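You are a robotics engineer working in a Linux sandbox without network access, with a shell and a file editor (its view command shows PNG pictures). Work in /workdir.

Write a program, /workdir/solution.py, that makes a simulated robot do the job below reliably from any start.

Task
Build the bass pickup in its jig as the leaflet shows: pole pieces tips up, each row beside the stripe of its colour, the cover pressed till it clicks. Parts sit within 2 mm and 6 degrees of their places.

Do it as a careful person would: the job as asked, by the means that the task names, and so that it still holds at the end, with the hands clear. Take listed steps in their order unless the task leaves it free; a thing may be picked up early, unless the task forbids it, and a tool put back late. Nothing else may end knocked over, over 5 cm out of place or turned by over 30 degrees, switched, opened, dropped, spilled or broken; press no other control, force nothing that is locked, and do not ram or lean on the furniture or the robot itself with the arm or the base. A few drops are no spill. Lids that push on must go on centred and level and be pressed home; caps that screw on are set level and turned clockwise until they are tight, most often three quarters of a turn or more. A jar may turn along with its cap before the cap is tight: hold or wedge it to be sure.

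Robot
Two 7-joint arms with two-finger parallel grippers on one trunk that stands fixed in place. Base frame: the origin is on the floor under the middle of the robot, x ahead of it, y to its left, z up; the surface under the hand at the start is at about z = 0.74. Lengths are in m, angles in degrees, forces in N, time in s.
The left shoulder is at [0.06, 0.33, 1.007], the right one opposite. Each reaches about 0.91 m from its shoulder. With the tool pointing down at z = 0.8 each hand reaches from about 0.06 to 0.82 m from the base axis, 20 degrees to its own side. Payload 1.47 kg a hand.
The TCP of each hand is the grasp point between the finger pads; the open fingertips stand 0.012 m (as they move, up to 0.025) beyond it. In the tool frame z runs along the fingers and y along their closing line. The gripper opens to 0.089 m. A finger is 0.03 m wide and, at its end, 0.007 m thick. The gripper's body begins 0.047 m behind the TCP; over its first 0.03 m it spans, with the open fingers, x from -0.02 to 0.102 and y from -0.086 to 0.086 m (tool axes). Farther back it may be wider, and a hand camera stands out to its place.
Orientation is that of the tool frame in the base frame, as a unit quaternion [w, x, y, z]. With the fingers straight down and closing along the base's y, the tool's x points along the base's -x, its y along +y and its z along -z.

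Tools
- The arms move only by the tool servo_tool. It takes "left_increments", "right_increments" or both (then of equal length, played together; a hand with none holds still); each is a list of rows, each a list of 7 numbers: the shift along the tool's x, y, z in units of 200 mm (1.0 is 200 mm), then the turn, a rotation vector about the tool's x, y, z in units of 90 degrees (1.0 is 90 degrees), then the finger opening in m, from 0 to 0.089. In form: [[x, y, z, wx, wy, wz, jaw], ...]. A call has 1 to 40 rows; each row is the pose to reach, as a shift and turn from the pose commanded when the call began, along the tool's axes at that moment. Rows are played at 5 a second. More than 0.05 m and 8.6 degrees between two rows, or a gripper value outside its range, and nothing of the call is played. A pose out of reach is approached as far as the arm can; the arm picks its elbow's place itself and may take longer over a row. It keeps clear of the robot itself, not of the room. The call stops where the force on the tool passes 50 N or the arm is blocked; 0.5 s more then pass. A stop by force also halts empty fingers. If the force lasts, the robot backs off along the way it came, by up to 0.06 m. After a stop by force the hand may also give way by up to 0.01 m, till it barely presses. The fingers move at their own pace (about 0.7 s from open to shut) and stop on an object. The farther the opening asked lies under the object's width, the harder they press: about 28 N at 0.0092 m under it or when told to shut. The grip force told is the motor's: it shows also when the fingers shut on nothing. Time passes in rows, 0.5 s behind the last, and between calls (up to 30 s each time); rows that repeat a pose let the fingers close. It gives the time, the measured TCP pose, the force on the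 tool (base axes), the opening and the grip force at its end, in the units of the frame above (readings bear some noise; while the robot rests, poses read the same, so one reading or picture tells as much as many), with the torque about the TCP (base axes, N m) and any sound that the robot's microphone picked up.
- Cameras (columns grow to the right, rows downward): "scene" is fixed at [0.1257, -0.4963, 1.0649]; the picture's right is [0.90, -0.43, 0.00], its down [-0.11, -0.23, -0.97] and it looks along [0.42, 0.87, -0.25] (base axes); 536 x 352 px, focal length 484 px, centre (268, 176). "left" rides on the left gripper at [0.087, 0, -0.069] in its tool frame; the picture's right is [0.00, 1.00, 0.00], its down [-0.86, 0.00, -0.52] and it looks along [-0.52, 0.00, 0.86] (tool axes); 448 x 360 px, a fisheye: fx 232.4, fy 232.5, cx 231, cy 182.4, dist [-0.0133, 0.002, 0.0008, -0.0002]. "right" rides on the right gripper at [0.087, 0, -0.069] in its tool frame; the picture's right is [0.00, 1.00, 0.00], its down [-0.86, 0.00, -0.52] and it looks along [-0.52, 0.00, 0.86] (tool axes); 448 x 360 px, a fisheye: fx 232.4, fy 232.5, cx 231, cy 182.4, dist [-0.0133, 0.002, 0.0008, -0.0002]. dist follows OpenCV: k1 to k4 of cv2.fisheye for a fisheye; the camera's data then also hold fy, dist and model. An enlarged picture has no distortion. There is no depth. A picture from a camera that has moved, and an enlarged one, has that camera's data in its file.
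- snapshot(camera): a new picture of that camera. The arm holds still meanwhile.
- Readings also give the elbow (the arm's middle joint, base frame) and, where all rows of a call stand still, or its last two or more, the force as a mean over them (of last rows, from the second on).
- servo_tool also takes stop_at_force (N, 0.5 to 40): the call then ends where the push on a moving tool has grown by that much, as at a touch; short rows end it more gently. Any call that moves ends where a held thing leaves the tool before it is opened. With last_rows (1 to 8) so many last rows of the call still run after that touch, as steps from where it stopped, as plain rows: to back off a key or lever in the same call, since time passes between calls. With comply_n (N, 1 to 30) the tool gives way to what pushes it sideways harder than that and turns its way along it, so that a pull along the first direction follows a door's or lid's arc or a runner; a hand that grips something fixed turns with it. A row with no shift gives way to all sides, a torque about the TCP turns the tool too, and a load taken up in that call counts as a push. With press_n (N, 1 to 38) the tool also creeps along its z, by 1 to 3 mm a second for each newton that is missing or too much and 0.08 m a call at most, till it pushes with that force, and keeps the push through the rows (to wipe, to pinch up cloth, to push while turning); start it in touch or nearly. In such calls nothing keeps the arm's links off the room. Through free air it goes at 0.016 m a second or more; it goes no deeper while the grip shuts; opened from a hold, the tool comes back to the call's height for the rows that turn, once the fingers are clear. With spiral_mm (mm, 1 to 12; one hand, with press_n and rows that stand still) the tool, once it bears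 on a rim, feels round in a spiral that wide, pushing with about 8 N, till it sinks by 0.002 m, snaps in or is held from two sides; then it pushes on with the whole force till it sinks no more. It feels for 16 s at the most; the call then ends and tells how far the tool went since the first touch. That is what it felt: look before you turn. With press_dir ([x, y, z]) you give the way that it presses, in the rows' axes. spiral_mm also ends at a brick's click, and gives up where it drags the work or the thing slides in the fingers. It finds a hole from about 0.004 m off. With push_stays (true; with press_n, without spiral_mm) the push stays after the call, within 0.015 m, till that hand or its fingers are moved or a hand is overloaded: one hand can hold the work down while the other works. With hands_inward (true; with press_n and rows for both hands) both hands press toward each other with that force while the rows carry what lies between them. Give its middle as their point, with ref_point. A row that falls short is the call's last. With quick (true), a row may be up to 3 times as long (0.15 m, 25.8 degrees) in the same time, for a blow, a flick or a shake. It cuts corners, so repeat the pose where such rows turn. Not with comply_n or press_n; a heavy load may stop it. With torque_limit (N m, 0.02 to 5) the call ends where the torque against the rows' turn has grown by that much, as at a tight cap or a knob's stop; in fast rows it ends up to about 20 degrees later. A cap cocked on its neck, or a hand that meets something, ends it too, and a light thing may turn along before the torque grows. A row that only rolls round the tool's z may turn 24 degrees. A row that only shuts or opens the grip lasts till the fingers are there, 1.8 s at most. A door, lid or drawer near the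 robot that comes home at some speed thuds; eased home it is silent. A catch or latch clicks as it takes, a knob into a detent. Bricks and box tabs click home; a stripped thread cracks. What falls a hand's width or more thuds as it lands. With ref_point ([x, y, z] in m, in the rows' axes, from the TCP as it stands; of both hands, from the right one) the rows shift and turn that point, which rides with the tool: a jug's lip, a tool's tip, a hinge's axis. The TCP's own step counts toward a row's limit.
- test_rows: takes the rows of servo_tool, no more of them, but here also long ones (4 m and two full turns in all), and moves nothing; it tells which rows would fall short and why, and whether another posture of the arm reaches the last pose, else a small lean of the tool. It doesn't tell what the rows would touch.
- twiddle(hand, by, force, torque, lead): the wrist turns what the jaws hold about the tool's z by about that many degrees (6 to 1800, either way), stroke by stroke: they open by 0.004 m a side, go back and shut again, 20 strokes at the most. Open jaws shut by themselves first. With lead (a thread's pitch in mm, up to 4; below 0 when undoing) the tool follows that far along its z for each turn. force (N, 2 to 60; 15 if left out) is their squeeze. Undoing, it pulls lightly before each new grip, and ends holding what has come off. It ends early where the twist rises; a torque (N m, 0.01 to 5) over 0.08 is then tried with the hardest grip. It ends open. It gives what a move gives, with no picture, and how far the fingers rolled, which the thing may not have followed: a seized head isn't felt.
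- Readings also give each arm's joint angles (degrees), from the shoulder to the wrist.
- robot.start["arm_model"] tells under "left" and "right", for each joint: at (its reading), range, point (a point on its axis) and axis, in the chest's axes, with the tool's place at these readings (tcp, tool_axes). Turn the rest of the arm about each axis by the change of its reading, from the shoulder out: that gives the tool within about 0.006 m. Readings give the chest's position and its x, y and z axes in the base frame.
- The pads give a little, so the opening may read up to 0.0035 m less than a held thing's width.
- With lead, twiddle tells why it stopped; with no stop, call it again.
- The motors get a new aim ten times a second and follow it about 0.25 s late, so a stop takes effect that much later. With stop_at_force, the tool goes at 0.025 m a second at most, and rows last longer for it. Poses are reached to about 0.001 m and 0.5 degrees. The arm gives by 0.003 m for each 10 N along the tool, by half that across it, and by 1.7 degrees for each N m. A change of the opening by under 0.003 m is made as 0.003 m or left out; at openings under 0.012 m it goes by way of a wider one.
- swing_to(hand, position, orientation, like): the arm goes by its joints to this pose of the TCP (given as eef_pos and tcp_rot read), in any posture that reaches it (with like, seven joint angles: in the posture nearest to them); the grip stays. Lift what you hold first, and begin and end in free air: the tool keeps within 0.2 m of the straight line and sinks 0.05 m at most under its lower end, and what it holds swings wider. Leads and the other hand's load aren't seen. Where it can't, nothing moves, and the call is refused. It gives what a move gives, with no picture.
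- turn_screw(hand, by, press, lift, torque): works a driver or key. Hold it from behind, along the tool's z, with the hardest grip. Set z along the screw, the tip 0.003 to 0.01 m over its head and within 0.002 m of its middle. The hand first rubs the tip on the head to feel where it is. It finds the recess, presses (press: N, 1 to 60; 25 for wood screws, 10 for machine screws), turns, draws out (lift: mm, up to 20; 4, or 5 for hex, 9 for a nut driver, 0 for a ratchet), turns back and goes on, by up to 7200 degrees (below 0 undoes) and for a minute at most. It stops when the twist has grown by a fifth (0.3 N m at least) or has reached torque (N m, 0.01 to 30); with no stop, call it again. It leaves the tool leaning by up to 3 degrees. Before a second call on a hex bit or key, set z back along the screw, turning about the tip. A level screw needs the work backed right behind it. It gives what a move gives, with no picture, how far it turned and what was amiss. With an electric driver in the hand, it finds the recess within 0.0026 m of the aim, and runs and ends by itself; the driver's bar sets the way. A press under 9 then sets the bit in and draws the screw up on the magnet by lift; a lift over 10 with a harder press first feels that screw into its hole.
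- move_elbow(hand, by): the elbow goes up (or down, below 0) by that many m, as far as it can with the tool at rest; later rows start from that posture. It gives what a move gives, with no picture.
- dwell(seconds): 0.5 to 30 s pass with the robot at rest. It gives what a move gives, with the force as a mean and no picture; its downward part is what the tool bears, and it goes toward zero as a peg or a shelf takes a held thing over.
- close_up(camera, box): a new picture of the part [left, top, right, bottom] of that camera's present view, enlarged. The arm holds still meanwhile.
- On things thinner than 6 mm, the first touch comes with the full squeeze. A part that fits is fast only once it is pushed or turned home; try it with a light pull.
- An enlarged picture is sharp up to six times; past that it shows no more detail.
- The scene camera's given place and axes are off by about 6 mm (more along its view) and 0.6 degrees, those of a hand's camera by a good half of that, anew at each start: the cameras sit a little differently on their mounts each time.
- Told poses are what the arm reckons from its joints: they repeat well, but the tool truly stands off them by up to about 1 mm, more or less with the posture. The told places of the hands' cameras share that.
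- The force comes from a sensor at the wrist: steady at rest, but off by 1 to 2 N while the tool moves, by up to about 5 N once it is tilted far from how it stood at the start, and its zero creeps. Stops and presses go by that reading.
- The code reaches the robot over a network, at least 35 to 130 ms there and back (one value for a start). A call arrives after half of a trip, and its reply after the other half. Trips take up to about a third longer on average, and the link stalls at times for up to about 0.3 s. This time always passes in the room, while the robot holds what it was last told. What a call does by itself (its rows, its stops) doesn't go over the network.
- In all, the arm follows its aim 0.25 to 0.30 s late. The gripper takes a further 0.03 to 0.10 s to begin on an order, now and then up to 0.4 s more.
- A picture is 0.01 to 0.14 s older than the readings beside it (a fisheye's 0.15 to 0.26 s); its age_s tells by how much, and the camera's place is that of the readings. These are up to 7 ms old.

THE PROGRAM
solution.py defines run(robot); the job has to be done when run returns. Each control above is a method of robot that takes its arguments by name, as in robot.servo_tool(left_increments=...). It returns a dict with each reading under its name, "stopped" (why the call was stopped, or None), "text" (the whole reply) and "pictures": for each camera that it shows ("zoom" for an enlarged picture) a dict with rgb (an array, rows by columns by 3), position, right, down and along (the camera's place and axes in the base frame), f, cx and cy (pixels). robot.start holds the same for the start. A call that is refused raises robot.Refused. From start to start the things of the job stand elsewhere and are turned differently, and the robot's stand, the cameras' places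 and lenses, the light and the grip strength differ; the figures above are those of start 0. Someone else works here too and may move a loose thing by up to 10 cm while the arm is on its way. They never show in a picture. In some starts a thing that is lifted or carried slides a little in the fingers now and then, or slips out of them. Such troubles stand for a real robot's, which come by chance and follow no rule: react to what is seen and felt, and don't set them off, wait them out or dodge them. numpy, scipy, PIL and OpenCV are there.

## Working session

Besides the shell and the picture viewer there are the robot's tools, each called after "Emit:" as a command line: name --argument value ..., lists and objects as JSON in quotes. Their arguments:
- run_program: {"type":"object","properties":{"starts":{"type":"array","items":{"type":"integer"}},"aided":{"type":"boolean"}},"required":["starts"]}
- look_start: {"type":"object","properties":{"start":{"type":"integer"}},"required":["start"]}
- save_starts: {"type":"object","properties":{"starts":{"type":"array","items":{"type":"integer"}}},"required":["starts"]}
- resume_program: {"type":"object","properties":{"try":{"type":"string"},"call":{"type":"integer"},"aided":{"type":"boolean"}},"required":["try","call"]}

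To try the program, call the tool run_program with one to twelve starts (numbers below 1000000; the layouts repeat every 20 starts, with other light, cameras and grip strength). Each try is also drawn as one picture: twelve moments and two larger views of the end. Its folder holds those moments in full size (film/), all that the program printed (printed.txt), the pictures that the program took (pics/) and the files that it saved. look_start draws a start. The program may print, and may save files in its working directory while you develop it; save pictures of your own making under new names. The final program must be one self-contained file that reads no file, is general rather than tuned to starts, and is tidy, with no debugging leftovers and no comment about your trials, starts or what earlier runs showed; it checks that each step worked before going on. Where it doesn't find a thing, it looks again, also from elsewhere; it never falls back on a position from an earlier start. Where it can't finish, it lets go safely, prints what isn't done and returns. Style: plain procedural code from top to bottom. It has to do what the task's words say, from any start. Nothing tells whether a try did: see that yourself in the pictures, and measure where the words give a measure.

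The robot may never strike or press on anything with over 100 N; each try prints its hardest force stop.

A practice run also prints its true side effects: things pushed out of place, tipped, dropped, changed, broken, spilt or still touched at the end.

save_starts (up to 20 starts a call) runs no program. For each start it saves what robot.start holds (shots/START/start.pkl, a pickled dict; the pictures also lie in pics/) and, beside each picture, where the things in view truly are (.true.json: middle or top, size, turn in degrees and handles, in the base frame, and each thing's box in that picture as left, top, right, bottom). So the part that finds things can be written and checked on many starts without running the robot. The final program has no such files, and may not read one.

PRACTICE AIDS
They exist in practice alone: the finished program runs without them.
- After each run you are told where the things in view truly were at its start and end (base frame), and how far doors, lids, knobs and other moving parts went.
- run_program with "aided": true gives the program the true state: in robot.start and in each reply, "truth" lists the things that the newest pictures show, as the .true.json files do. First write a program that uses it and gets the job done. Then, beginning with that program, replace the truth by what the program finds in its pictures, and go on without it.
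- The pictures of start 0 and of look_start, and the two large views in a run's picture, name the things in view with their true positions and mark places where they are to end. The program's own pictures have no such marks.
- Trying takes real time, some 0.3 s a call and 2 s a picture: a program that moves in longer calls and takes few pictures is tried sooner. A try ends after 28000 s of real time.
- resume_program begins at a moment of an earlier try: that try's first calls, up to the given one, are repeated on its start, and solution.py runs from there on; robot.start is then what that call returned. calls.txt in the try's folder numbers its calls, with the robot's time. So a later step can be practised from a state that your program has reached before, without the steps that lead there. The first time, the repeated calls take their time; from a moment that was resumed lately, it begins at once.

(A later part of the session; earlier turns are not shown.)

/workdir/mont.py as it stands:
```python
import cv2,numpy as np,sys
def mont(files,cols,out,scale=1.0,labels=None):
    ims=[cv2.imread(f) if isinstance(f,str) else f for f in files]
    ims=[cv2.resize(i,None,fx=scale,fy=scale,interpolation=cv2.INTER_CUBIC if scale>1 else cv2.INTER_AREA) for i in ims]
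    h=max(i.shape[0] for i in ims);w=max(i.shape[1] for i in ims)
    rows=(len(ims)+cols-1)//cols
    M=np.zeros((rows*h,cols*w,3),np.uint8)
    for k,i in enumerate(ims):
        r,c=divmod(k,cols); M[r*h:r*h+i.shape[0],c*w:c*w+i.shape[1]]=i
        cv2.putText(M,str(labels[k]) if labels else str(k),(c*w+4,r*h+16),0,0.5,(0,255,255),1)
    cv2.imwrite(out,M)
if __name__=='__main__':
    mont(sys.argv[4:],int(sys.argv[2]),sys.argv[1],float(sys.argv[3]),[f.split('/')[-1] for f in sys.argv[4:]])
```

View /workdir/tmp/a.png

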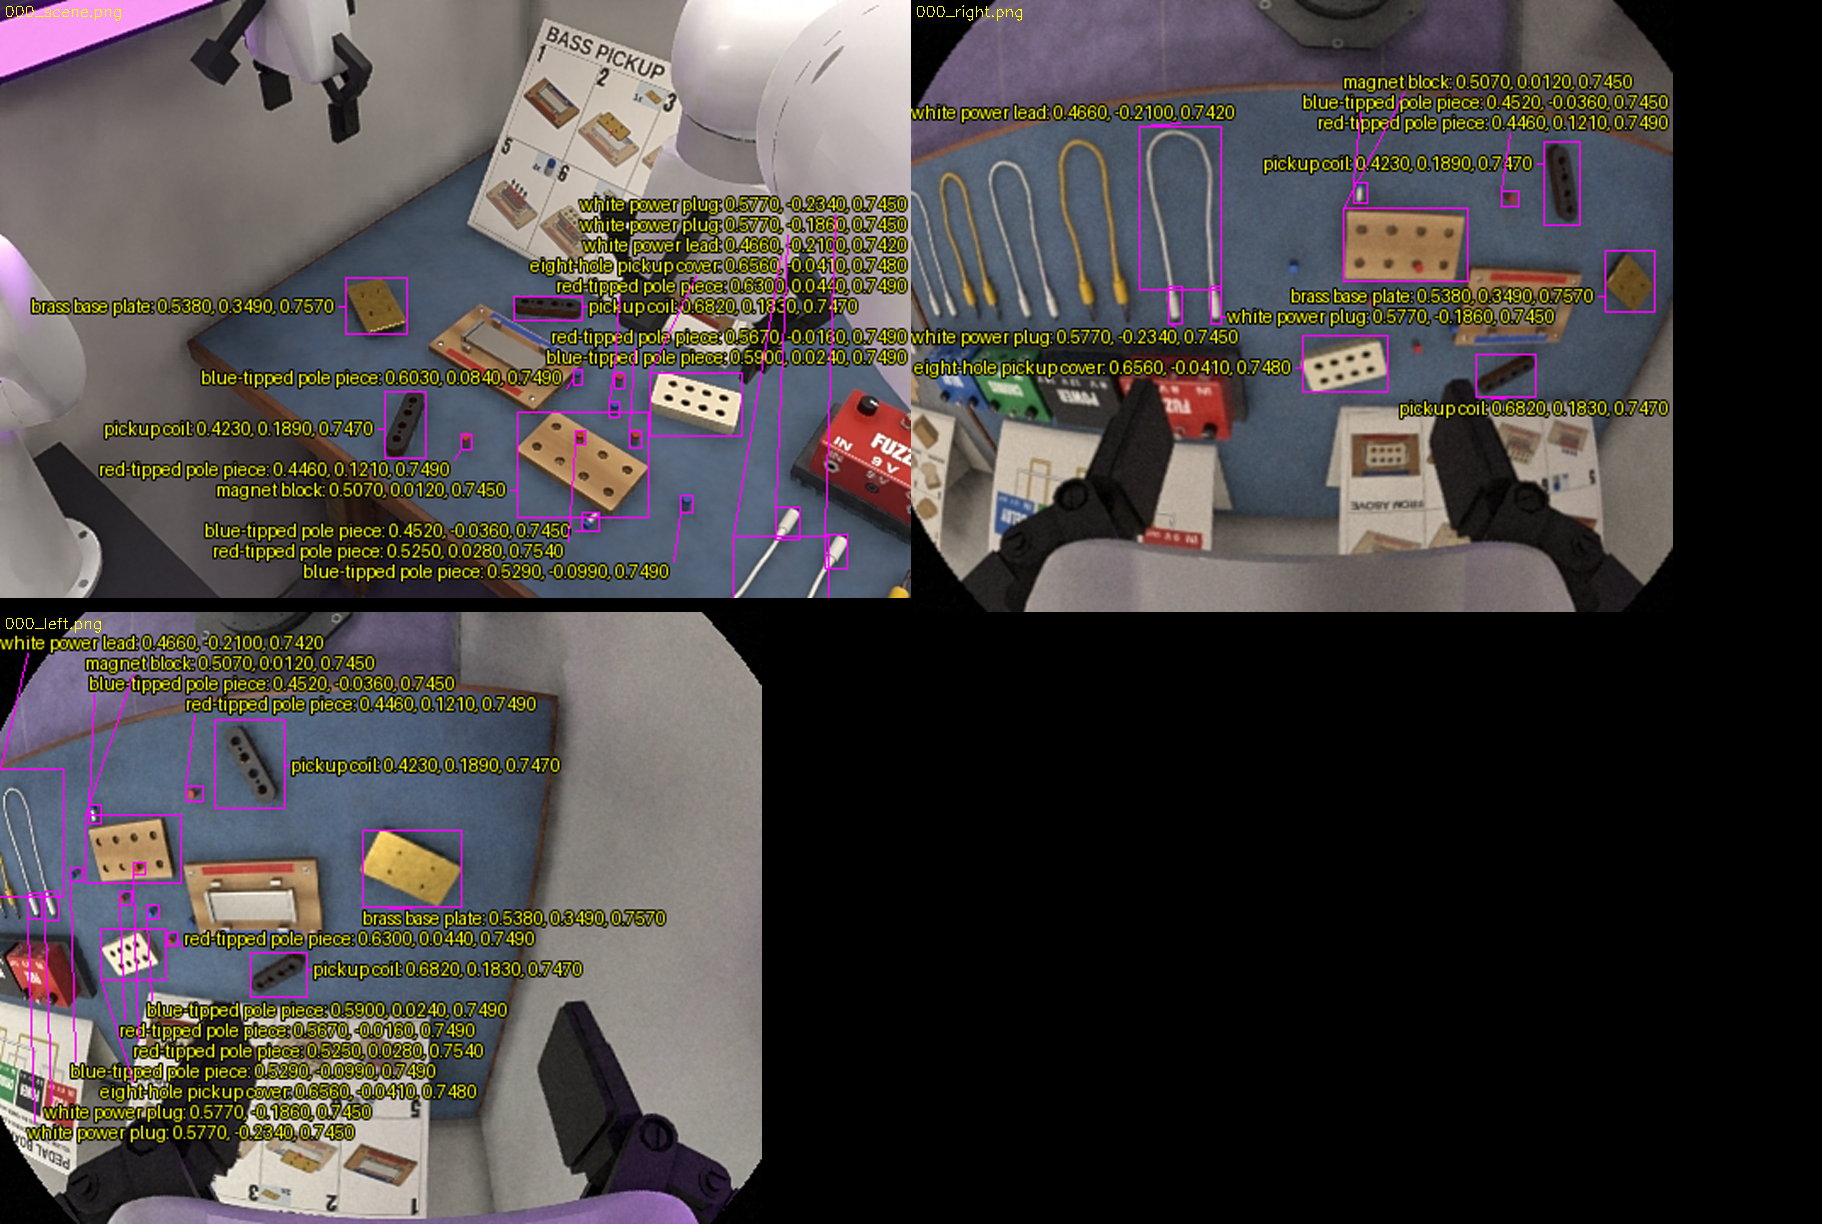

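```bash
cd /workdir; cat > lib0.py <<'E'
import numpy as np, cv2, pickle
from scipy.spatial.transform import Rotation as Rot

def rot_of(q):
    return Rot.from_quat([q[1], q[2], q[3], q[0]]).as_matrix()
def quat_of(R):
    x, y, z, w = Rot.from_matrix(R).as_quat()
    return [float(w), float(x), float(y), float(z)]
DOWN = np.array([[-1., 0, 0], [0, 1, 0], [0, 0, -1]])
def down(yaw, pitch=0):
    return Rot.from_euler('z', yaw, degrees=True).as_matrix() @ DOWN @ Rot.from_euler('y', pitch, degrees=True).as_matrix()
S = {}
def pose(h):
    r = S['last']
    return np.array(r[h + '_eef_pos']), rot_of(r[h + '_tcp_rot'])
def move(robot, h, p, R, jaw, step=0.04, **kw):
    p0, R0 = pose(h)
    d = R0.T @ (np.array(p) - p0)
    w = Rot.from_matrix(R0.T @ R).as_rotvec(degrees=True)
    n = int(max(1, np.ceil(np.linalg.norm(d) / step), np.ceil(np.linalg.norm(w) / 8)))
    rows = [[*(d * k / n / 0.2), *(w * k / n / 90), jaw] for k in range(1, n + 1)]
    rows.append(rows[-1])
    r = robot.servo_tool(**{h + '_increments': [[float(v) for v in r] for r in rows]}, **kw)
    S['last'] = r
    return r
E
cat lib0.py > solution.py; cat >> solution.py <<'E'
def run(robot):
    S['last'] = robot.start
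    T = robot.start['truth']
    print(T)
    r = move(robot, 'right', [0.40, -0.25, 1.05], down(0), 0.089)
    print(r['text']); print(r.keys(), r['pictures'].keys())
    r = robot.snapshot(camera='scene'); print(r['text'])
    # leaflet with left camera
    r = move(robot, 'left', [0.50, 0.12, 0.98], down(0, -30), 0.089)
    print(r['text'])
    r = robot.snapshot(camera='left')
    for box in [[100,60,340,250],[80,70,230,190],[220,70,370,190],[80,150,230,270],[220,150,370,270]]:
        r = robot.close_up(camera='left', box=box); print(r['text'], {k:v for k,v in r['pictures']['zoom'].items() if k!='rgb'}, r['pictures']['zoom']['rgb'].shape)
    for box in [[280,40,420,140],[380,50,520,150],[270,110,410,210],[350,120,490,220]]:
        r = robot.close_up(camera='scene', box=box); print(r['text'], {k:v for k,v in r['pictures']['zoom'].items() if k!='rgb'}, r['pictures']['zoom']['rgb'].shape)
E
```

```text
(no output)
```

Emit:
run_program --starts '[3]' --aided true

```text
start 3: the program ran to its end; ended at 5 s after 13 calls; force stops 0; side effects: none; picture: runs/003_start3/film.png
truly, at the start (base frame, m): brass base plate middle [0.619, 0.348, 0.757], turned -119.0 degrees; pickup coil middle [0.415, 0.409, 0.747], turned -119.0 degrees; pickup coil middle [0.452, 0.158, 0.747], turned 20.0 degrees; red-tipped pole piece middle [0.446, 0.104, 0.749], turned -7.0 degrees; blue-tipped pole piece middle [0.48, 0.015, 0.754], turned -90.0 degrees; blue-tipped pole piece middle [0.579, -0.097, 0.749], turned 152.0 degrees; red-tipped pole piece middle [0.417, 0.021, 0.749], turned 1.0 degrees; blue-tipped pole piece middle [0.516, 0.045, 0.754], turned -90.0 degrees; red-tipped pole piece middle [0.406, 0.057, 0.749], turned -48.0 degrees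; red-tipped pole piece middle [0.567, -0.045, 0.749], turned -27.0 degrees; blue-tipped pole piece middle [0.43, -0.131, 0.749], turned -167.0 degrees; eight-hole pickup cover middle [0.648, -0.007, 0.748], turned -60.0 degrees; magnet block middle [0.498, 0.0, 0.745], turned -90.0 degrees; white power lead middle [0.466, -0.21, 0.742]; white power plug middle [0.577, -0.186, 0.745], turned 90.0 degrees; white power plug middle [0.577, -0.234, 0.745], turned 90.0 degrees
truly, at the end (base frame, m): brass base plate middle [0.619, 0.348, 0.757], turned -119.0 degrees; pickup coil middle [0.415, 0.409, 0.747], turned -119.0 degrees; pickup coil middle [0.452, 0.158, 0.747], turned 20.0 degrees; red-tipped pole piece middle [0.446, 0.104, 0.749], turned -7.0 degrees; blue-tipped pole piece middle [0.48, 0.015, 0.754], turned -90.0 degrees; blue-tipped pole piece middle [0.579, -0.097, 0.749], turned 152.0 degrees; red-tipped pole piece middle [0.417, 0.021, 0.749], turned 1.0 degrees; blue-tipped pole piece middle [0.516, 0.045, 0.754], turned -90.0 degrees; red-tipped pole piece middle [0.406, 0.057, 0.749], turned -48.0 degrees; red-tipped pole piece middle [0.567, -0.045, 0.749], turned -27.0 degrees; blue-tipped pole piece middle [0.43, -0.131, 0.749], turned -167.0 degrees; eight-hole pickup cover middle [0.648, -0.007, 0.748], turned -60.0 degrees; magnet block middle [0.498, 0.0, 0.745], turned -90.0 degrees; white power lead middle [0.466, -0.21, 0.742]; yellow patch lead middle [0.456, -0.32, 0.743]; yellow patch plug middle [0.567, -0.296, 0.747], turned 90.0 degrees
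 0.8748,  0.0022, -0.4844]), 'f': 347.4, 'cx': 249.4, 'cy': 281.3, 'age_s': 0.234} (448, 448, 3)
2.27 times; it has an f, cx and cy of its own {'position': array([0.391 , 0.12  , 0.9971]), 'right': array([-0.0015,  1.    ,  0.0017]), 'down': array([ 4.843e-01, -7.000e-04,  8.749e-01]), 'along': array([ 0.8749,  0.0022, -0.4843]), 'f': 527.8, 'cx': 450.2, 'cy': 381.2, 'age_s': 0.244} (448, 448, 3)
2.37 times; it has an f, cx and cy of its own {'position': array([0.391 , 0.12  , 0.9972]), 'right': array([-0.0014,  1.    ,  0.0016]), 'down': array([ 4.842e-01, -7.000e-04,  8.749e-01]), 'along': array([ 0.8749,  0.002 , -0.4842]), 'f': 551.3, 'cx': 28.1, 'cy': 383.1, 'age_s': 0.231} (448, 448, 3)
2.38 times; it has an f, cx and cy of its own {'position': array([0.391 , 0.12  , 0.9972]), 'right': array([-0.0014,  1.    ,  0.0015]), 'down': array([ 4.842e-01, -7.000e-04,  8.750e-01]), 'along': array([ 0.875 ,  0.002 , -0.4841]), 'f': 552.0, 'cx': 450.3, 'cy': 138.7, 'age_s': 0.251} (448, 448, 3)
2.48 times; it has an f, cx and cy of its own {'position': array([0.391 , 0.12  , 0.9972]), 'right': array([-0.0013,  1.    ,  0.0015]), 'down': array([ 4.841e-01, -6.000e-04,  8.750e-01]), 'along': array([ 0.875 ,  0.0019, -0.4841]), 'f': 575.3, 'cx': 28.4, 'cy': 137.9, 'age_s': 0.228} (448, 448, 3)
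3.52 times; it has an f, cx and cy of its own {'position': array([ 0.0632, -0.5408,  1.1591]), 'right': array([ 0.7928, -0.6095,  0.    ]), 'down': array([-0.2307, -0.3001, -0.9256]), 'along': array([ 0.5642,  0.7338, -0.3785]), 'f': 1702.1, 'cx': -20.6, 'cy': 478.7, 'age_s': 0.091} (352, 536, 3)
3.52 times; it has an f, cx and cy of its own {'position': array([ 0.0632, -0.5408,  1.1591]), 'right': array([ 0.7928, -0.6095,  0.    ]), 'down': array([-0.2307, -0.3001, -0.9256]), 'along': array([ 0.5642,  0.7338, -0.3785]), 'f': 1702.1, 'cx': -372.6, 'cy': 443.5, 'age_s': 0.078} (352, 536, 3)
3.52 times; it has an f, cx and cy of its own {'position': array([ 0.0632, -0.5408,  1.1591]), 'right': array([ 0.7928, -0.6095,  0.    ]), 'down': array([-0.2307, -0.3001, -0.9256]), 'along': array([ 0.5642,  0.7338, -0.3785]), 'f': 1702.1, 'cx': 14.6, 'cy': 232.3, 'age_s': 0.075} (352, 536, 3)
3.52 times; it has an f, cx and cy of its own {'position': array([ 0.0632, -0.5408,  1.1591]), 'right': array([ 0.7928, -0.6095,  0.    ]), 'down': array([-0.2307, -0.3001, -0.9256]), 'along': array([ 0.5642,  0.7338, -0.3785]), 'f': 1702.1, 'cx': -267.0, 'cy': 197.1, 'age_s': 0.052} (352, 536, 3)
```

```bash
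cd /workdir; ls runs/003_start3 runs/003_start3/pics; cut -c1-600 runs/003_start3/printed.txt | head -60; cat runs/003_start3/calls.txt | cut -c1-200; python3 mont.py tmp/a.png 2 1.6 $(ls runs/003_start3/pics/*zoom*.png | tail -4)
```

```text
runs/003_start3:
calls.txt
film
film.png
pics
printed.txt
solution.py

runs/003_start3/pics:
000_left.json
000_left.png
000_right.json
000_right.png
000_scene.json
000_scene.png
002_scene.json
002_scene.png
004_left.json
004_left.png
005_zoom.json
005_zoom.png
006_zoom.json
006_zoom.png
007_zoom.json
007_zoom.png
008_zoom.json
008_zoom.png
009_zoom.json
009_zoom.png
010_zoom.json
010_zoom.png
011_zoom.json
011_zoom.png
012_zoom.json
012_zoom.png
013_zoom.json
013_zoom.png
[{'name': 'brass base plate', 'centre': [0.619, 0.348, 0.757], 'size': [0.094, 0.052, 0.011], 'yaw': -119.0, 'tilt': 0, 'foot_top_z': [0.752, 0.763]}, {'name': 'pickup coil', 'centre': [0.415, 0.409, 0.747], 'size': [0.088, 0.023, 0.014], 'yaw': -119.0, 'tilt': 0, 'foot_top_z': [0.74, 0.754]}, {'name': 'pickup coil', 'centre': [0.452, 0.158, 0.747], 'size': [0.088, 0.023, 0.014], 'yaw': 20.0, 'tilt': 0, 'foot_top_z': [0.74, 0.754]}, {'name': 'red-tipped pole piece', 'centre': [0.446, 0.104, 0.749], 'size': [0.01, 0.01, 0.018], 'yaw': -7.0, 'tilt': 0, 'foot_top_z': [0.74, 0.757]}, {'name': 'blu
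time: 2.0
left_eef_pos: [0.3886, 0.2515, 1.0539]
left_tcp_rot: [0.0, 0.0, 1.0, 0.0]
left_wrist_force: [0.1, -0.1, 0.4]
left_wrist_torque: [0.01, 0.01, 0.0]
left_opening: 0.0888
left_finger_force: 0.0
left_joint angles: [19.1, -27.7, -4.5, 128.8, -2.1, 78.9, -164.5]
left_elbow: [-0.0239, 0.363, 1.2912]
right_eef_pos: [0.3999, -0.25, 1.0496]
right_tcp_rot: [-0.001, -0.001, 1.0, -0.001]
right_wrist_force: [-0.2, 0.3, -0.2]
right_wrist_torque: [-0.05, -0.03, -0.01]
right_opening: 0.0888
right_finger_force: 0.0
right_joint angles: [-9.7, -26.9, 18.4, 127.5, 8.3, 78.4, -175.0]
right_elbow: [-0.0241, -0.2989, 1.291]
right joints allow a turn about the tool's z of: [360.0, 0.0]
chest position: [-0.0001, -0.0001, 1.007]
chest axes: [[1.0, -0.0001, 0.0], [0.0001, 1.0, 0.0], [0.0, 0.0, 1.0]]
dict_keys(['stopped', 'text', 'time', 'left_eef_pos', 'left_tcp_rot', 'left_wrist_force', 'left_wrist_torque', 'left_opening', 'left_finger_force', 'left_joint angles', 'left_elbow', 'right_eef_pos', 'right_tcp_rot', 'right_wrist_force', 'right_wrist_torque', 'right_opening', 'right_finger_force', 'right_joint angles', 'right_elbow', "right joints allow a turn about the tool's z of", 'chest position', 'chest axes', 'truth', 'pictures']) dict_keys([])
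taken
time: 4.0
left_eef_pos: [0.5002, 0.1196, 0.98]
left_tcp_rot: [0.258, -0.001, 0.966, 0.002]
left_wrist_force: [-0.1, -0.1, 0.0]
left_wrist_torque: [-0.01, 0.0, 0.01]
left_opening: 0.0888
left_finger_force: 0.0
left_joint angles: [16.0, -12.4, 12.6, 137.6, -23.4, 30.1, -133.0]
left_elbow: [0.044, 0.3229, 1.3039]
right_eef_pos: [0.4001, -0.2499, 1.0496]
right_tcp_rot: [-0.001, -0.001, 1.0, -0.001]
right_wrist_force: [-0.2, 0.0, -0.3]
right_wrist_torque: [0.0, -0.04, 0.0]
right_opening: 0.0888
right_finger_force: 0.1
right_joint angles: [-9.7, -26.8, 18.4, 127.4, 8.3, 78.4, -175.0]
right_elbow: [-0.0241, -0.2989, 1.291]
left joints allow a turn about the tool's z of: [40.0, -360.0]
chest position: [-0.0001, -0.0001, 1.007]
chest axes: [[1.0, -0.0001, 0.0], [0.0001, 1.0, 0.0], [0.0, 0.0, 1.0]]
1.49 times; it has an f, cx and cy of its own {'position': array([0.391 , 0.1199, 0.9971]), 'right': array([-0.0015,  1.    ,  0.0018]), 'down': array([ 4.844e-01, -8.000e-04,  8.748e-01]), 'along': array([ 0.8748,  0.0022, -0.4844]), 'f': 347.4, 'cx': 249.4, 'cy': 281.3, 'age_s': 0.234} (448, 448, 3)
2.27 times; it has an f, cx and cy of its own {'position': array([0.391 , 0.12  , 0.9971]), 'right': array([-0.0015,  1.    ,  0.0017]), 'down': array([ 4.843e-01, -7.000e-04,  8.749e-01]), 'along': array([ 0.8749,  0.0022, -0.4843]), 'f': 527.8, 'cx': 450.2, 'cy': 381.2, 'age_s': 0.244} (448, 448, 3)
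2.37 times; it has an f, cx and cy of its own {'position': array([0.391 , 0.12  , 0.9972]), 'right': array([-0.0014,  1.    ,  0.0016]), 'down': array([ 4.842e-01, -7.000e-04,  8.749e-01]), 'along': array([ 0.8749,  0.002 , -0.4842]), 'f': 551.3, 'cx': 28.1, 'cy': 383.1, 'age_s': 0.231} (448, 448, 3)
2.38 times; it has an f, cx and cy of its own {'position': array([0.391 , 0.12  , 0.9972]), 'right': array([-0.0014,  1.    ,  0.0015]), 'down': array([ 4.842e-01, -7.000e-04,  8.750e-01]), 'along': array([ 0.875 ,  0.002 , -0.4841]), 'f': 552.0, 'cx': 450.3, 'cy': 138.7, 'age_s': 0.251} (448, 448, 3)
2.48 times; it has an f, cx and cy of its own {'position': array([0.391 , 0.12  , 0.9972]), 'right': array([-0.0013,  1.    ,  0.0015]), 'down': array([ 4.841e-01, -6.000e-04,  8.750e-01]), 'along': array([ 0.875 ,  0.0019, -0.4841]), 'f': 575.3, 'cx': 28.4, 'cy': 137.9, 'age_s': 0.228} (448, 448, 3)
3.52 times; it has an f, cx and cy of its own {'position': array([ 0.0632, -0.5408,  1.1591]), 'right': array([ 0.7928, -0.6095,  0.    ]), 'down': array([-0.2307, -0.3001, -0.9256]), 'along': array([ 0.5642,  0.7338, -0.3785]), 'f': 1702.1, 'cx': -20.6, 'cy': 478.7, 'age_s': 0.091} (352, 536, 3)
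3.52 times; it has an f, cx and cy of its own {'position': array([ 0.0632, -0.5408,  1.1591]), 'right': array([ 0.7928, -0.6095,  0.    ]), 'down': array([-0.2307, -0.3001, -0.9256]), 'along': array([ 0.5642,  0.7338, -0.3785]), 'f': 1702.1, 'cx': -372.6, 'cy': 443.5, 'age_s': 0.078} (352, 536, 3)
3.52 times; it has an f, cx and cy of its own {'position': array([ 0.0632, -0.5408,  1.1591]), 'right': array([ 0.7928, -0.6095,  0.    ]), 'down': array([-0.2307, -0.3001, -0.9256]), 'along': array([ 0.5642,  0.7338, -0.3785]), 'f': 1702.1, 'cx': 14.6, 'cy': 232.3, 'age_s': 0.075} (352, 536, 3)
3.52 times; it has an f, cx and cy of its own {'position': array([ 0.0632, -0.5408,  1.1591]), 'right': array([ 0.7928, -0.6095,  0.    ]), 'down': array([-0.2307, -0.3001, -0.9256]), 'along': array([ 0.5642,  0.7338, -0.3785]), 'f': 1702.1, 'cx': -267.0, 'cy': 197.1, 'age_s': 0.052} (352, 536, 3)
1 2.0 s servo_tool
2 2.1 s snapshot
3 4.0 s servo_tool
4 4.1 s snapshot
5 4.2 s close_up
6 4.3 s close_up
7 4.5 s close_up
8 4.6 s close_up
9 4.7 s close_up
10 4.8 s close_up
11 4.9 s close_up
12 5.0 s close_up
13 5.2 s close_up
```

View /workdir/tmp/a.png

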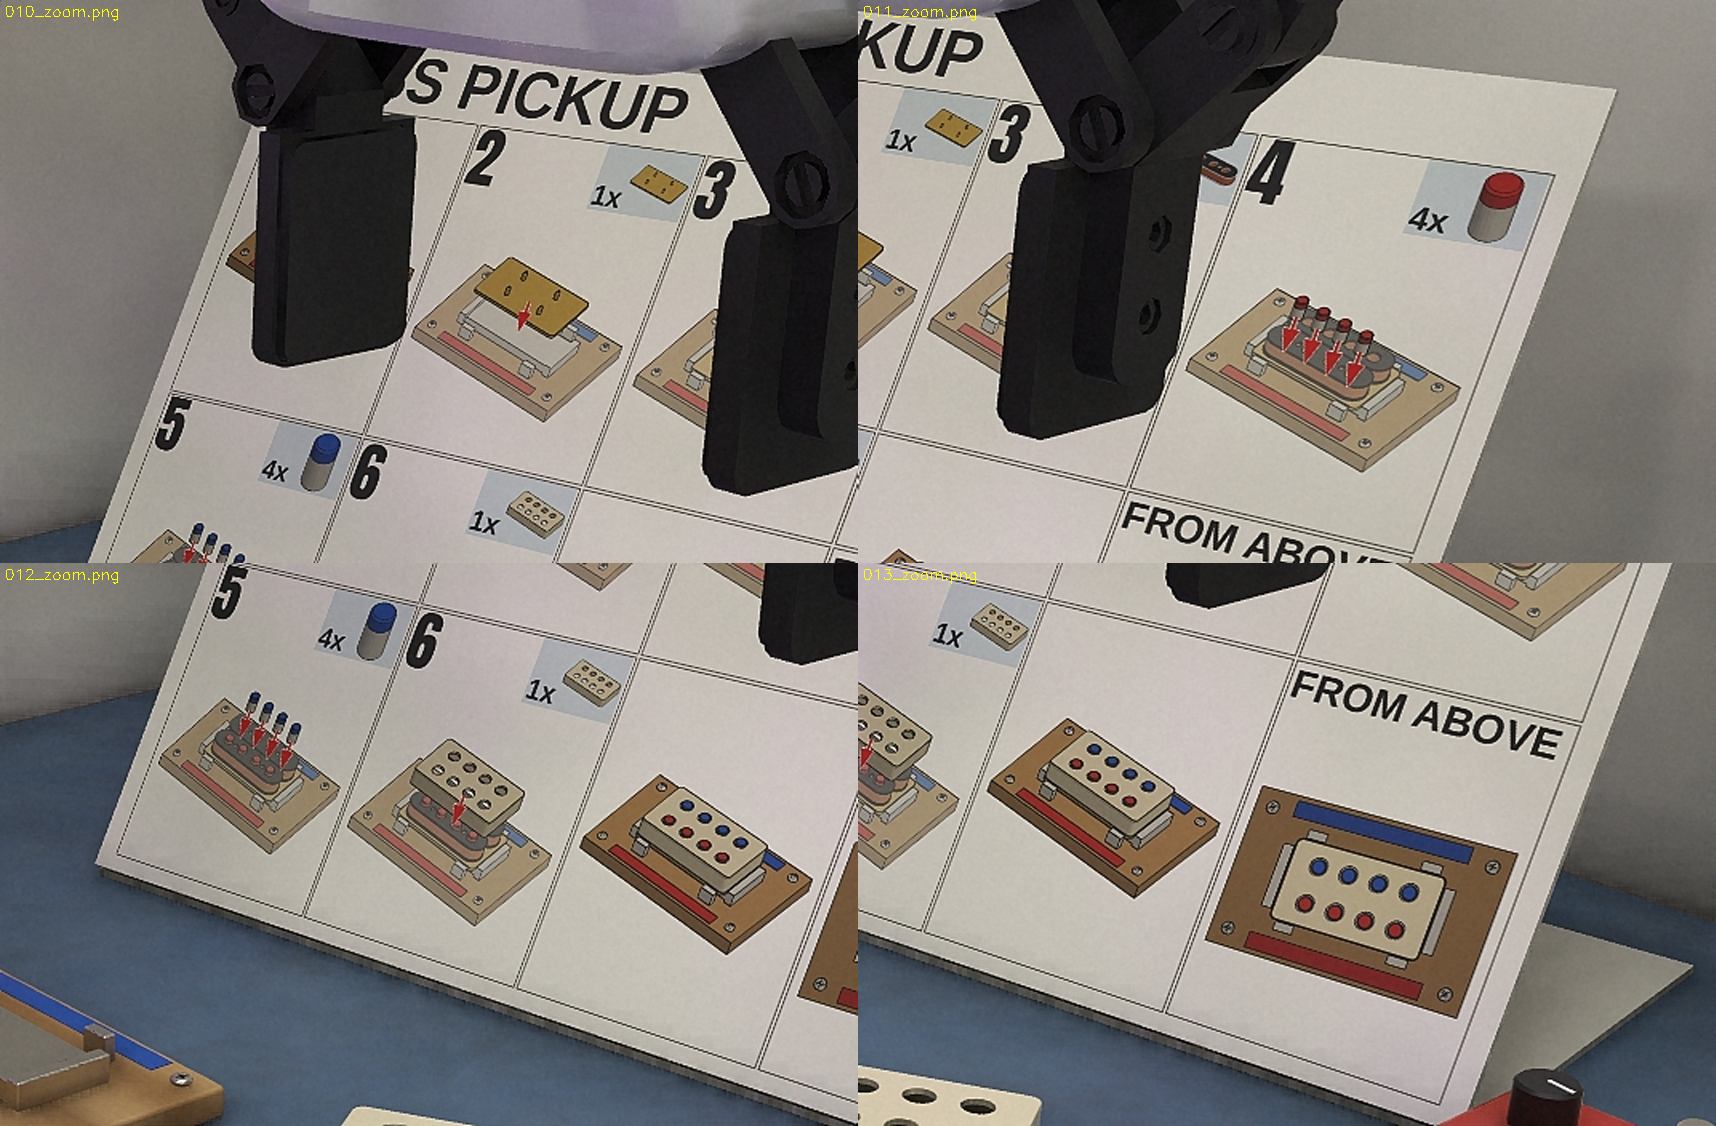

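```bash
cd /workdir; cat >> lib0.py <<'E'
def project(pic, P):
    d = np.atleast_2d(P) - pic['position']
    x, y, z = d @ pic['right'], d @ pic['down'], d @ pic['along']
    if pic.get('model') == 'fisheye':
        r = np.hypot(x, y); t = np.arctan2(r, z); k = pic['dist']
        s = t * (1 + k[0]*t**2 + k[1]*t**4 + k[2]*t**6 + k[3]*t**8) / np.maximum(r, 1e-9)
        return np.stack([pic['cx'] + pic['f'] * x * s, pic['cy'] + pic['fy'] * y * s], -1)
    return np.stack([pic['cx'] + pic['f'] * x / z, pic['cy'] + pic['f'] * y / z], -1)
PICS = {}
def zoom(robot, h, P, half, name):
    pic = robot.snapshot(camera=h)['pictures'][h]
    c = np.array([[a, b, 0] for a in (-half, half) for b in (-half, half)]) + P
    uv = project(pic, c)
    box = [max(0, uv[:,0].min()), max(0, uv[:,1].min()), min(448, uv[:,0].max()), min(360, uv[:,1].max())]
    r = robot.close_up(camera=h, box=[int(v) for v in box])
    print(name, [int(v) for v in box], r['text'])
    PICS[name] = dict(r['pictures']['zoom'], tcp=pose(h), fish=pic)
    pickle.dump(PICS, open('pics.pkl', 'wb'))
E
cat lib0.py > solution.py; cat >> solution.py <<'E'
def run(robot):
    S['last'] = robot.start
    r = move(robot, 'right', [0.40, -0.30, 1.05], down(0), 0.089)
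    r = move(robot, 'left', [0.48, 0.25, 0.95], down(90), 0.089)
    things = dict(jig=[0.565,0.155,0.755], coil=[0.452,0.158,0.75], plate=[0.619,0.348,0.755], cover=[0.648,-0.007,0.75], pole=[0.446,0.104,0.75], block=[0.498,0,0.75])
    for name in ['plate','jig','coil','cover','block']:
        P = np.array(things[name])
        r = move(robot, 'left', P + [0, 0.087, 0.12], down(90), 0.089)
        zoom(robot, 'left', P, 0.08 if name in('jig','block') else 0.055, name + '_top')
        r = move(robot, 'left', P + [0, -0.02, 0.055], down(90), 0.089)
        zoom(robot, 'left', P, 0.055, name + '_obl')
    print(r['text'])
    r = move(robot, 'left', [0.45, 0.4, 1.0], down(90), 0.089)
    sc = robot.snapshot(camera='scene')['pictures']['scene']
    for name in ['plate','jig','coil','cover']:
        u, v = project(sc, np.array(things[name]))[0]
        r = robot.close_up(camera='scene', box=[int(u-45), int(v-30), int(u+45), int(v+30)])
        PICS[name + '_scene'] = r['pictures']['zoom']
    pickle.dump(PICS, open('pics.pkl', 'wb'))
E
```

```text
(no output)
```

Emit:
run_program --starts '[3]'

```text
start 3: the program ran to its end; ended at 30 s after 38 calls; force stops 0; side effects: none; picture: runs/004_start3/film.png
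truly, at the start (base frame, m): brass base plate middle [0.619, 0.348, 0.757], turned -119.0 degrees; pickup coil middle [0.415, 0.409, 0.747], turned -119.0 degrees; pickup coil middle [0.452, 0.158, 0.747], turned 20.0 degrees; red-tipped pole piece middle [0.446, 0.104, 0.749], turned -7.0 degrees; blue-tipped pole piece middle [0.48, 0.015, 0.754], turned -90.0 degrees; blue-tipped pole piece middle [0.579, -0.097, 0.749], turned 152.0 degrees; red-tipped pole piece middle [0.417, 0.021, 0.749], turned 1.0 degrees; blue-tipped pole piece middle [0.516, 0.045, 0.754], turned -90.0 degrees; red-tipped pole piece middle [0.406, 0.057, 0.749], turned -48.0 degrees; red-tipped pole piece middle [0.567, -0.045, 0.749], turned -27.0 degrees; blue-tipped pole piece middle [0.43, -0.131, 0.749], turned -167.0 degrees; eight-hole pickup cover middle [0.648, -0.007, 0.748], turned -60.0 degrees; magnet block middle [0.498, 0.0, 0.745], turned -90.0 degrees; white power lead middle [0.466, -0.21, 0.742]; white power plug middle [0.577, -0.186, 0.745], turned 90.0 degrees; white power plug middle [0.577, -0.234, 0.745], turned 90.0 degrees
truly, at the end (base frame, m): brass base plate middle [0.619, 0.348, 0.757], turned -119.0 degrees; pickup coil middle [0.415, 0.409, 0.747], turned -119.0 degrees; pickup coil middle [0.452, 0.158, 0.747], turned 20.0 degrees; red-tipped pole piece middle [0.446, 0.104, 0.749], turned -7.0 degrees; blue-tipped pole piece middle [0.48, 0.015, 0.754], turned -90.0 degrees; blue-tipped pole piece middle [0.579, -0.097, 0.749], turned 152.0 degrees; red-tipped pole piece middle [0.417, 0.021, 0.749], turned 1.0 degrees; blue-tipped pole piece middle [0.516, 0.045, 0.754], turned -90.0 degrees; red-tipped pole piece middle [0.406, 0.057,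 0.749], turned -48.0 degrees; red-tipped pole piece middle [0.567, -0.045, 0.749], turned -27.0 degrees; blue-tipped pole piece middle [0.43, -0.131, 0.749], turned -167.0 degrees; eight-hole pickup cover middle [0.648, -0.007, 0.748], turned -60.0 degrees; small cork block middle [0.619, 0.348, 0.746], turned -119.0 degrees; yellow patch lead middle [0.456, -0.32, 0.743]; white power lead middle [0.466, -0.21, 0.742]; yellow patch plug middle [0.567, -0.296, 0.747], turned 90.0 degrees
plate_top [140, 44, 267, 162] 2.93 times; it has an f, cx and cy of its own
plate_obl [139, 148, 320, 266] 2.23 times; it has an f, cx and cy of its own
jig_top [132, 0, 330, 150] 1.60 times; it has an f, cx and cy of its own
jig_obl [141, 149, 322, 267] 2.23 times; it has an f, cx and cy of its own
coil_top [160, 0, 300, 122] 2.38 times; it has an f, cx and cy of its own
coil_obl [141, 147, 321, 265] 2.24 times; it has an f, cx and cy of its own
cover_top [160, 0, 301, 122] 2.36 times; it has an f, cx and cy of its own
cover_obl [141, 149, 322, 267] 2.23 times; it has an f, cx and cy of its own
block_top [132, 0, 329, 149] 1.61 times; it has an f, cx and cy of its own
block_obl [141, 148, 323, 267] 2.21 times; it has an f, cx and cy of its own
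time: 25.4
left_eef_pos: [0.4985, -0.0201, 0.8044]
left_tcp_rot: [0.0, -0.707, 0.707, 0.0]
left_wrist_force: [-0.1, -0.1, 0.2]
left_wrist_torque: [0.01, -0.02, 0.0]
left_opening: 0.0888
left_finger_force: 0.1
left_joint angles: [29.6, 29.4, 10.0, 105.8, -6.9, 45.4, -46.9]
left_elbow: [0.2201, 0.229, 1.2369]
right_eef_pos: [0.3999, -0.3001, 1.0493]
right_tcp_rot: [-0.001, -0.001, 1.0, -0.002]
right_wrist_force: [-0.1, -0.1, -0.1]
right_wrist_torque: [0.01, 0.0, 0.0]
right_opening: 0.0888
right_finger_force: 0.1
right_joint angles: [4.0, -26.8, 0.9, 128.9, 0.3, 78.0, -175.4]
right_elbow: [-0.0251, -0.3349, 1.292]
left joints allow a turn about the tool's z of: [160.0, -260.0]
chest position: [-0.0001, -0.0001, 1.007]
chest axes: [[1.0, -0.0001, 0.0], [0.0001, 1.0, 0.0], [0.0, 0.0, 1.0]]
stops so far: 1
```

```bash
cd /workdir; ls runs/004_start3; python3 -c "
import pickle
from mont import mont
P=pickle.load(open('runs/004_start3/pics.pkl','rb'))
n=[k for k in P if 'scene' not in k and 'block' not in k]
mont([P[k]['rgb'][...,::-1].copy() for k in n],4,'tmp/a.png',1.0,n)
n=[k for k in P if 'scene' in k]
mont([P[k]['rgb'][...,::-1].copy() for k in n],2,'tmp/b.png',1.4,n)
"
```

```text
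calls.txt
film
film.png
pics
pics.pkl
printed.txt
solution.py
```

View /workdir/tmp/a.png

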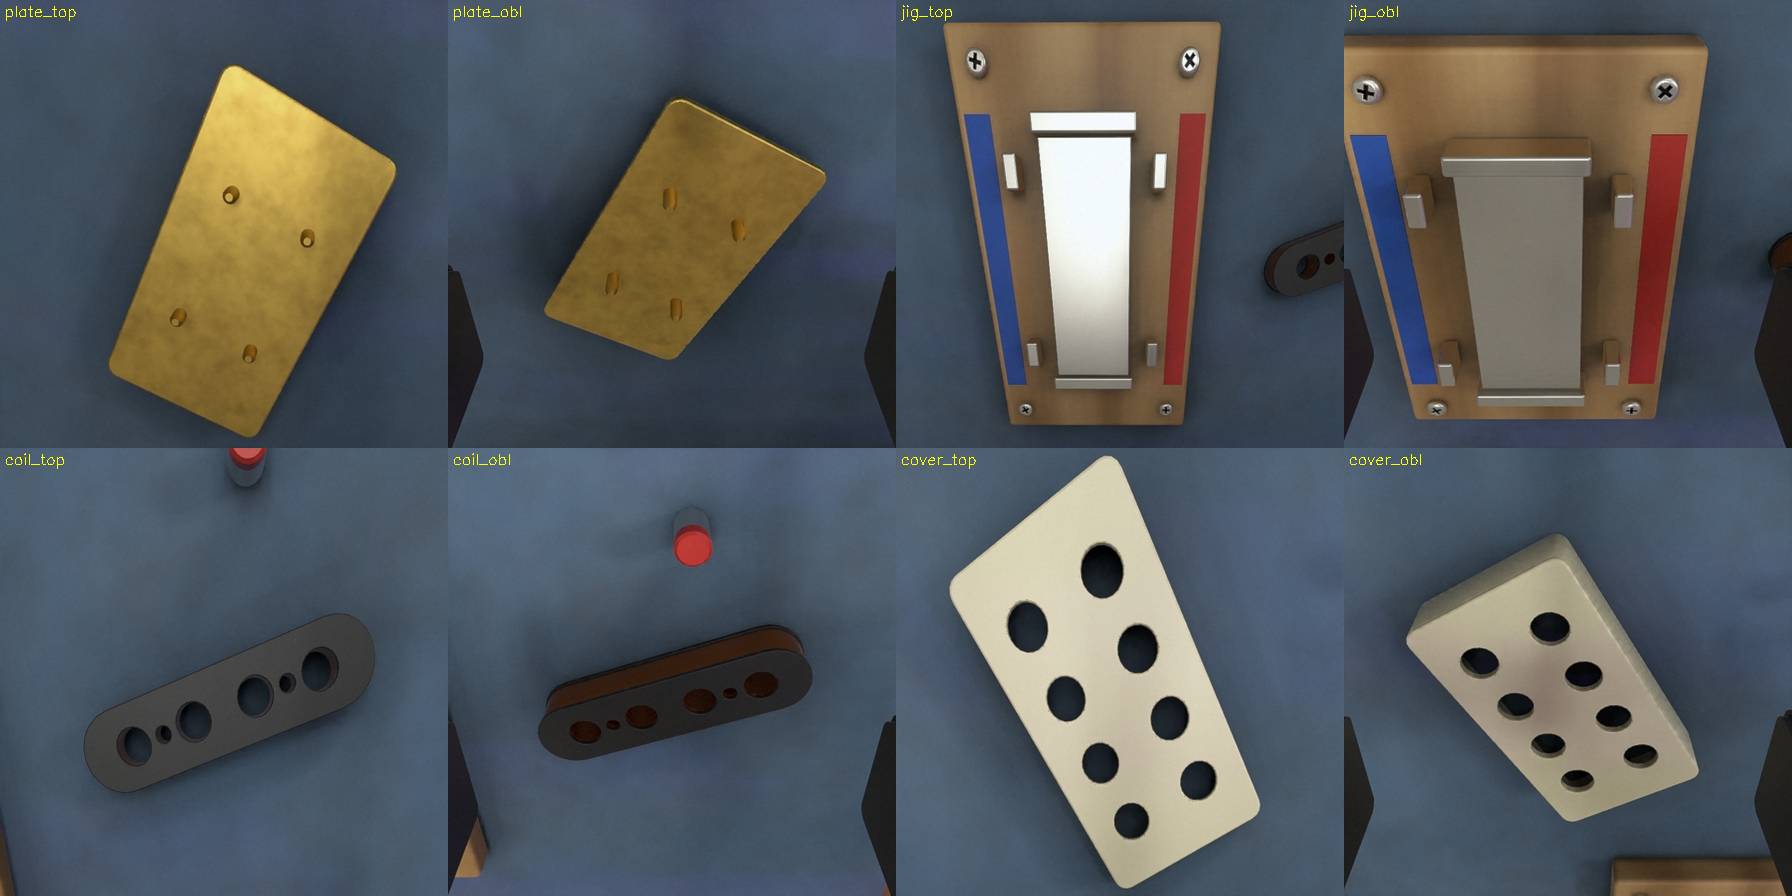

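View /workdir/tmp/b.png

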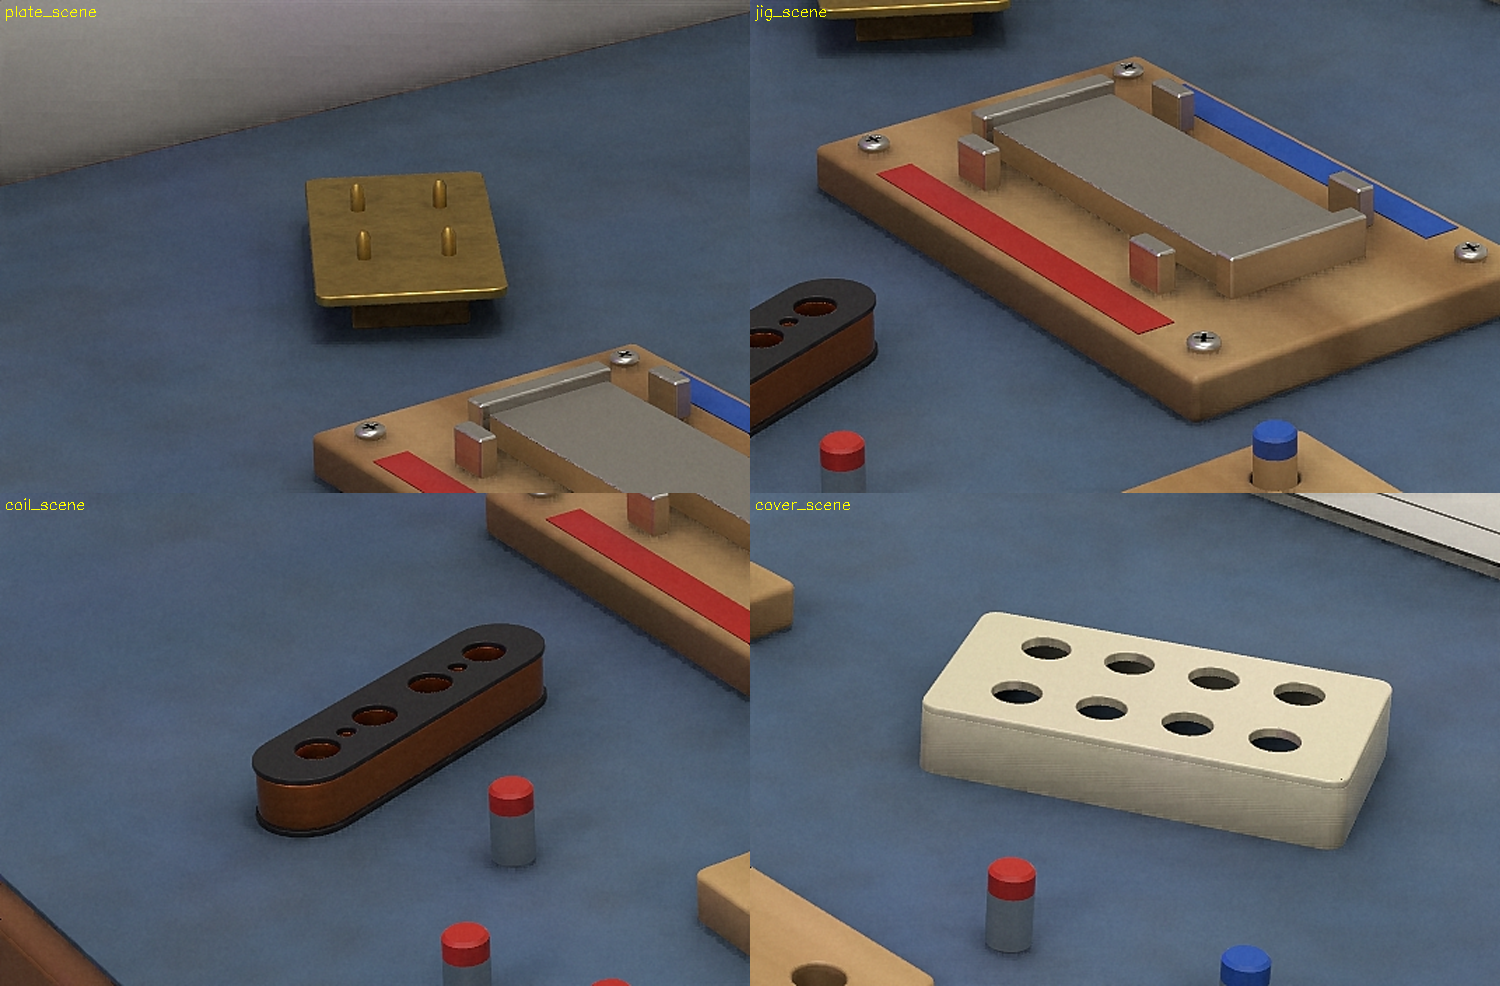

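```bash
cd /workdir; cat > dev.py <<'E'
import numpy as np, cv2, pickle
from lib0 import project
from mont import mont
def ortho(pic, x0, x1, y0, y1, z, res):
    # image: up = +x, left = +y
    xs = np.arange(x1, x0, -res); ys = np.arange(y1, y0, -res)
    X, Y = np.meshgrid(xs, ys, indexing='ij')
    uv = project(pic, np.stack([X.ravel(), Y.ravel(), np.full(X.size, z)], -1)).reshape(*X.shape, 2).astype(np.float32)
    return cv2.remap(pic['rgb'], uv[..., 0]-0.5, uv[..., 1]-0.5, cv2.INTER_CUBIC)
E
python3 -c "
from dev import *
ims=[];L=[]
for i in [0,5,7,14,16,17]:
    s=pickle.load(open(f'shots/{i}/start.pkl','rb'))
    a=ortho(s['pictures']['left'],0.15,0.9,0.2,0.85,0.74,0.0015)
    b=ortho(s['pictures']['right'],0.15,0.9,-0.4,0.2,0.74,0.0015)
    im=np.hstack([a,b])[...,::-1].copy()
    for x in np.arange(0.2,0.9,0.1):
        for y in np.arange(-0.3,0.85,0.1):
            cv2.circle(im,(int((0.85-y)/0.0015),int((0.9-x)/0.0015)),2,(0,255,0),-1)
        cv2.putText(im,f'{x:.1f}',(0,int((0.9-x)/0.0015)),0,0.4,(0,255,0))
    for y in np.arange(-0.3,0.85,0.1): cv2.putText(im,f'{y:.1f}',(int((0.85-y)/0.0015)-10,495),0,0.4,(0,255,0))
    ims.append(im);L.append(i)
mont(ims,2,'tmp/a.png',1.0,L)
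"
```

```text
(no output)
```

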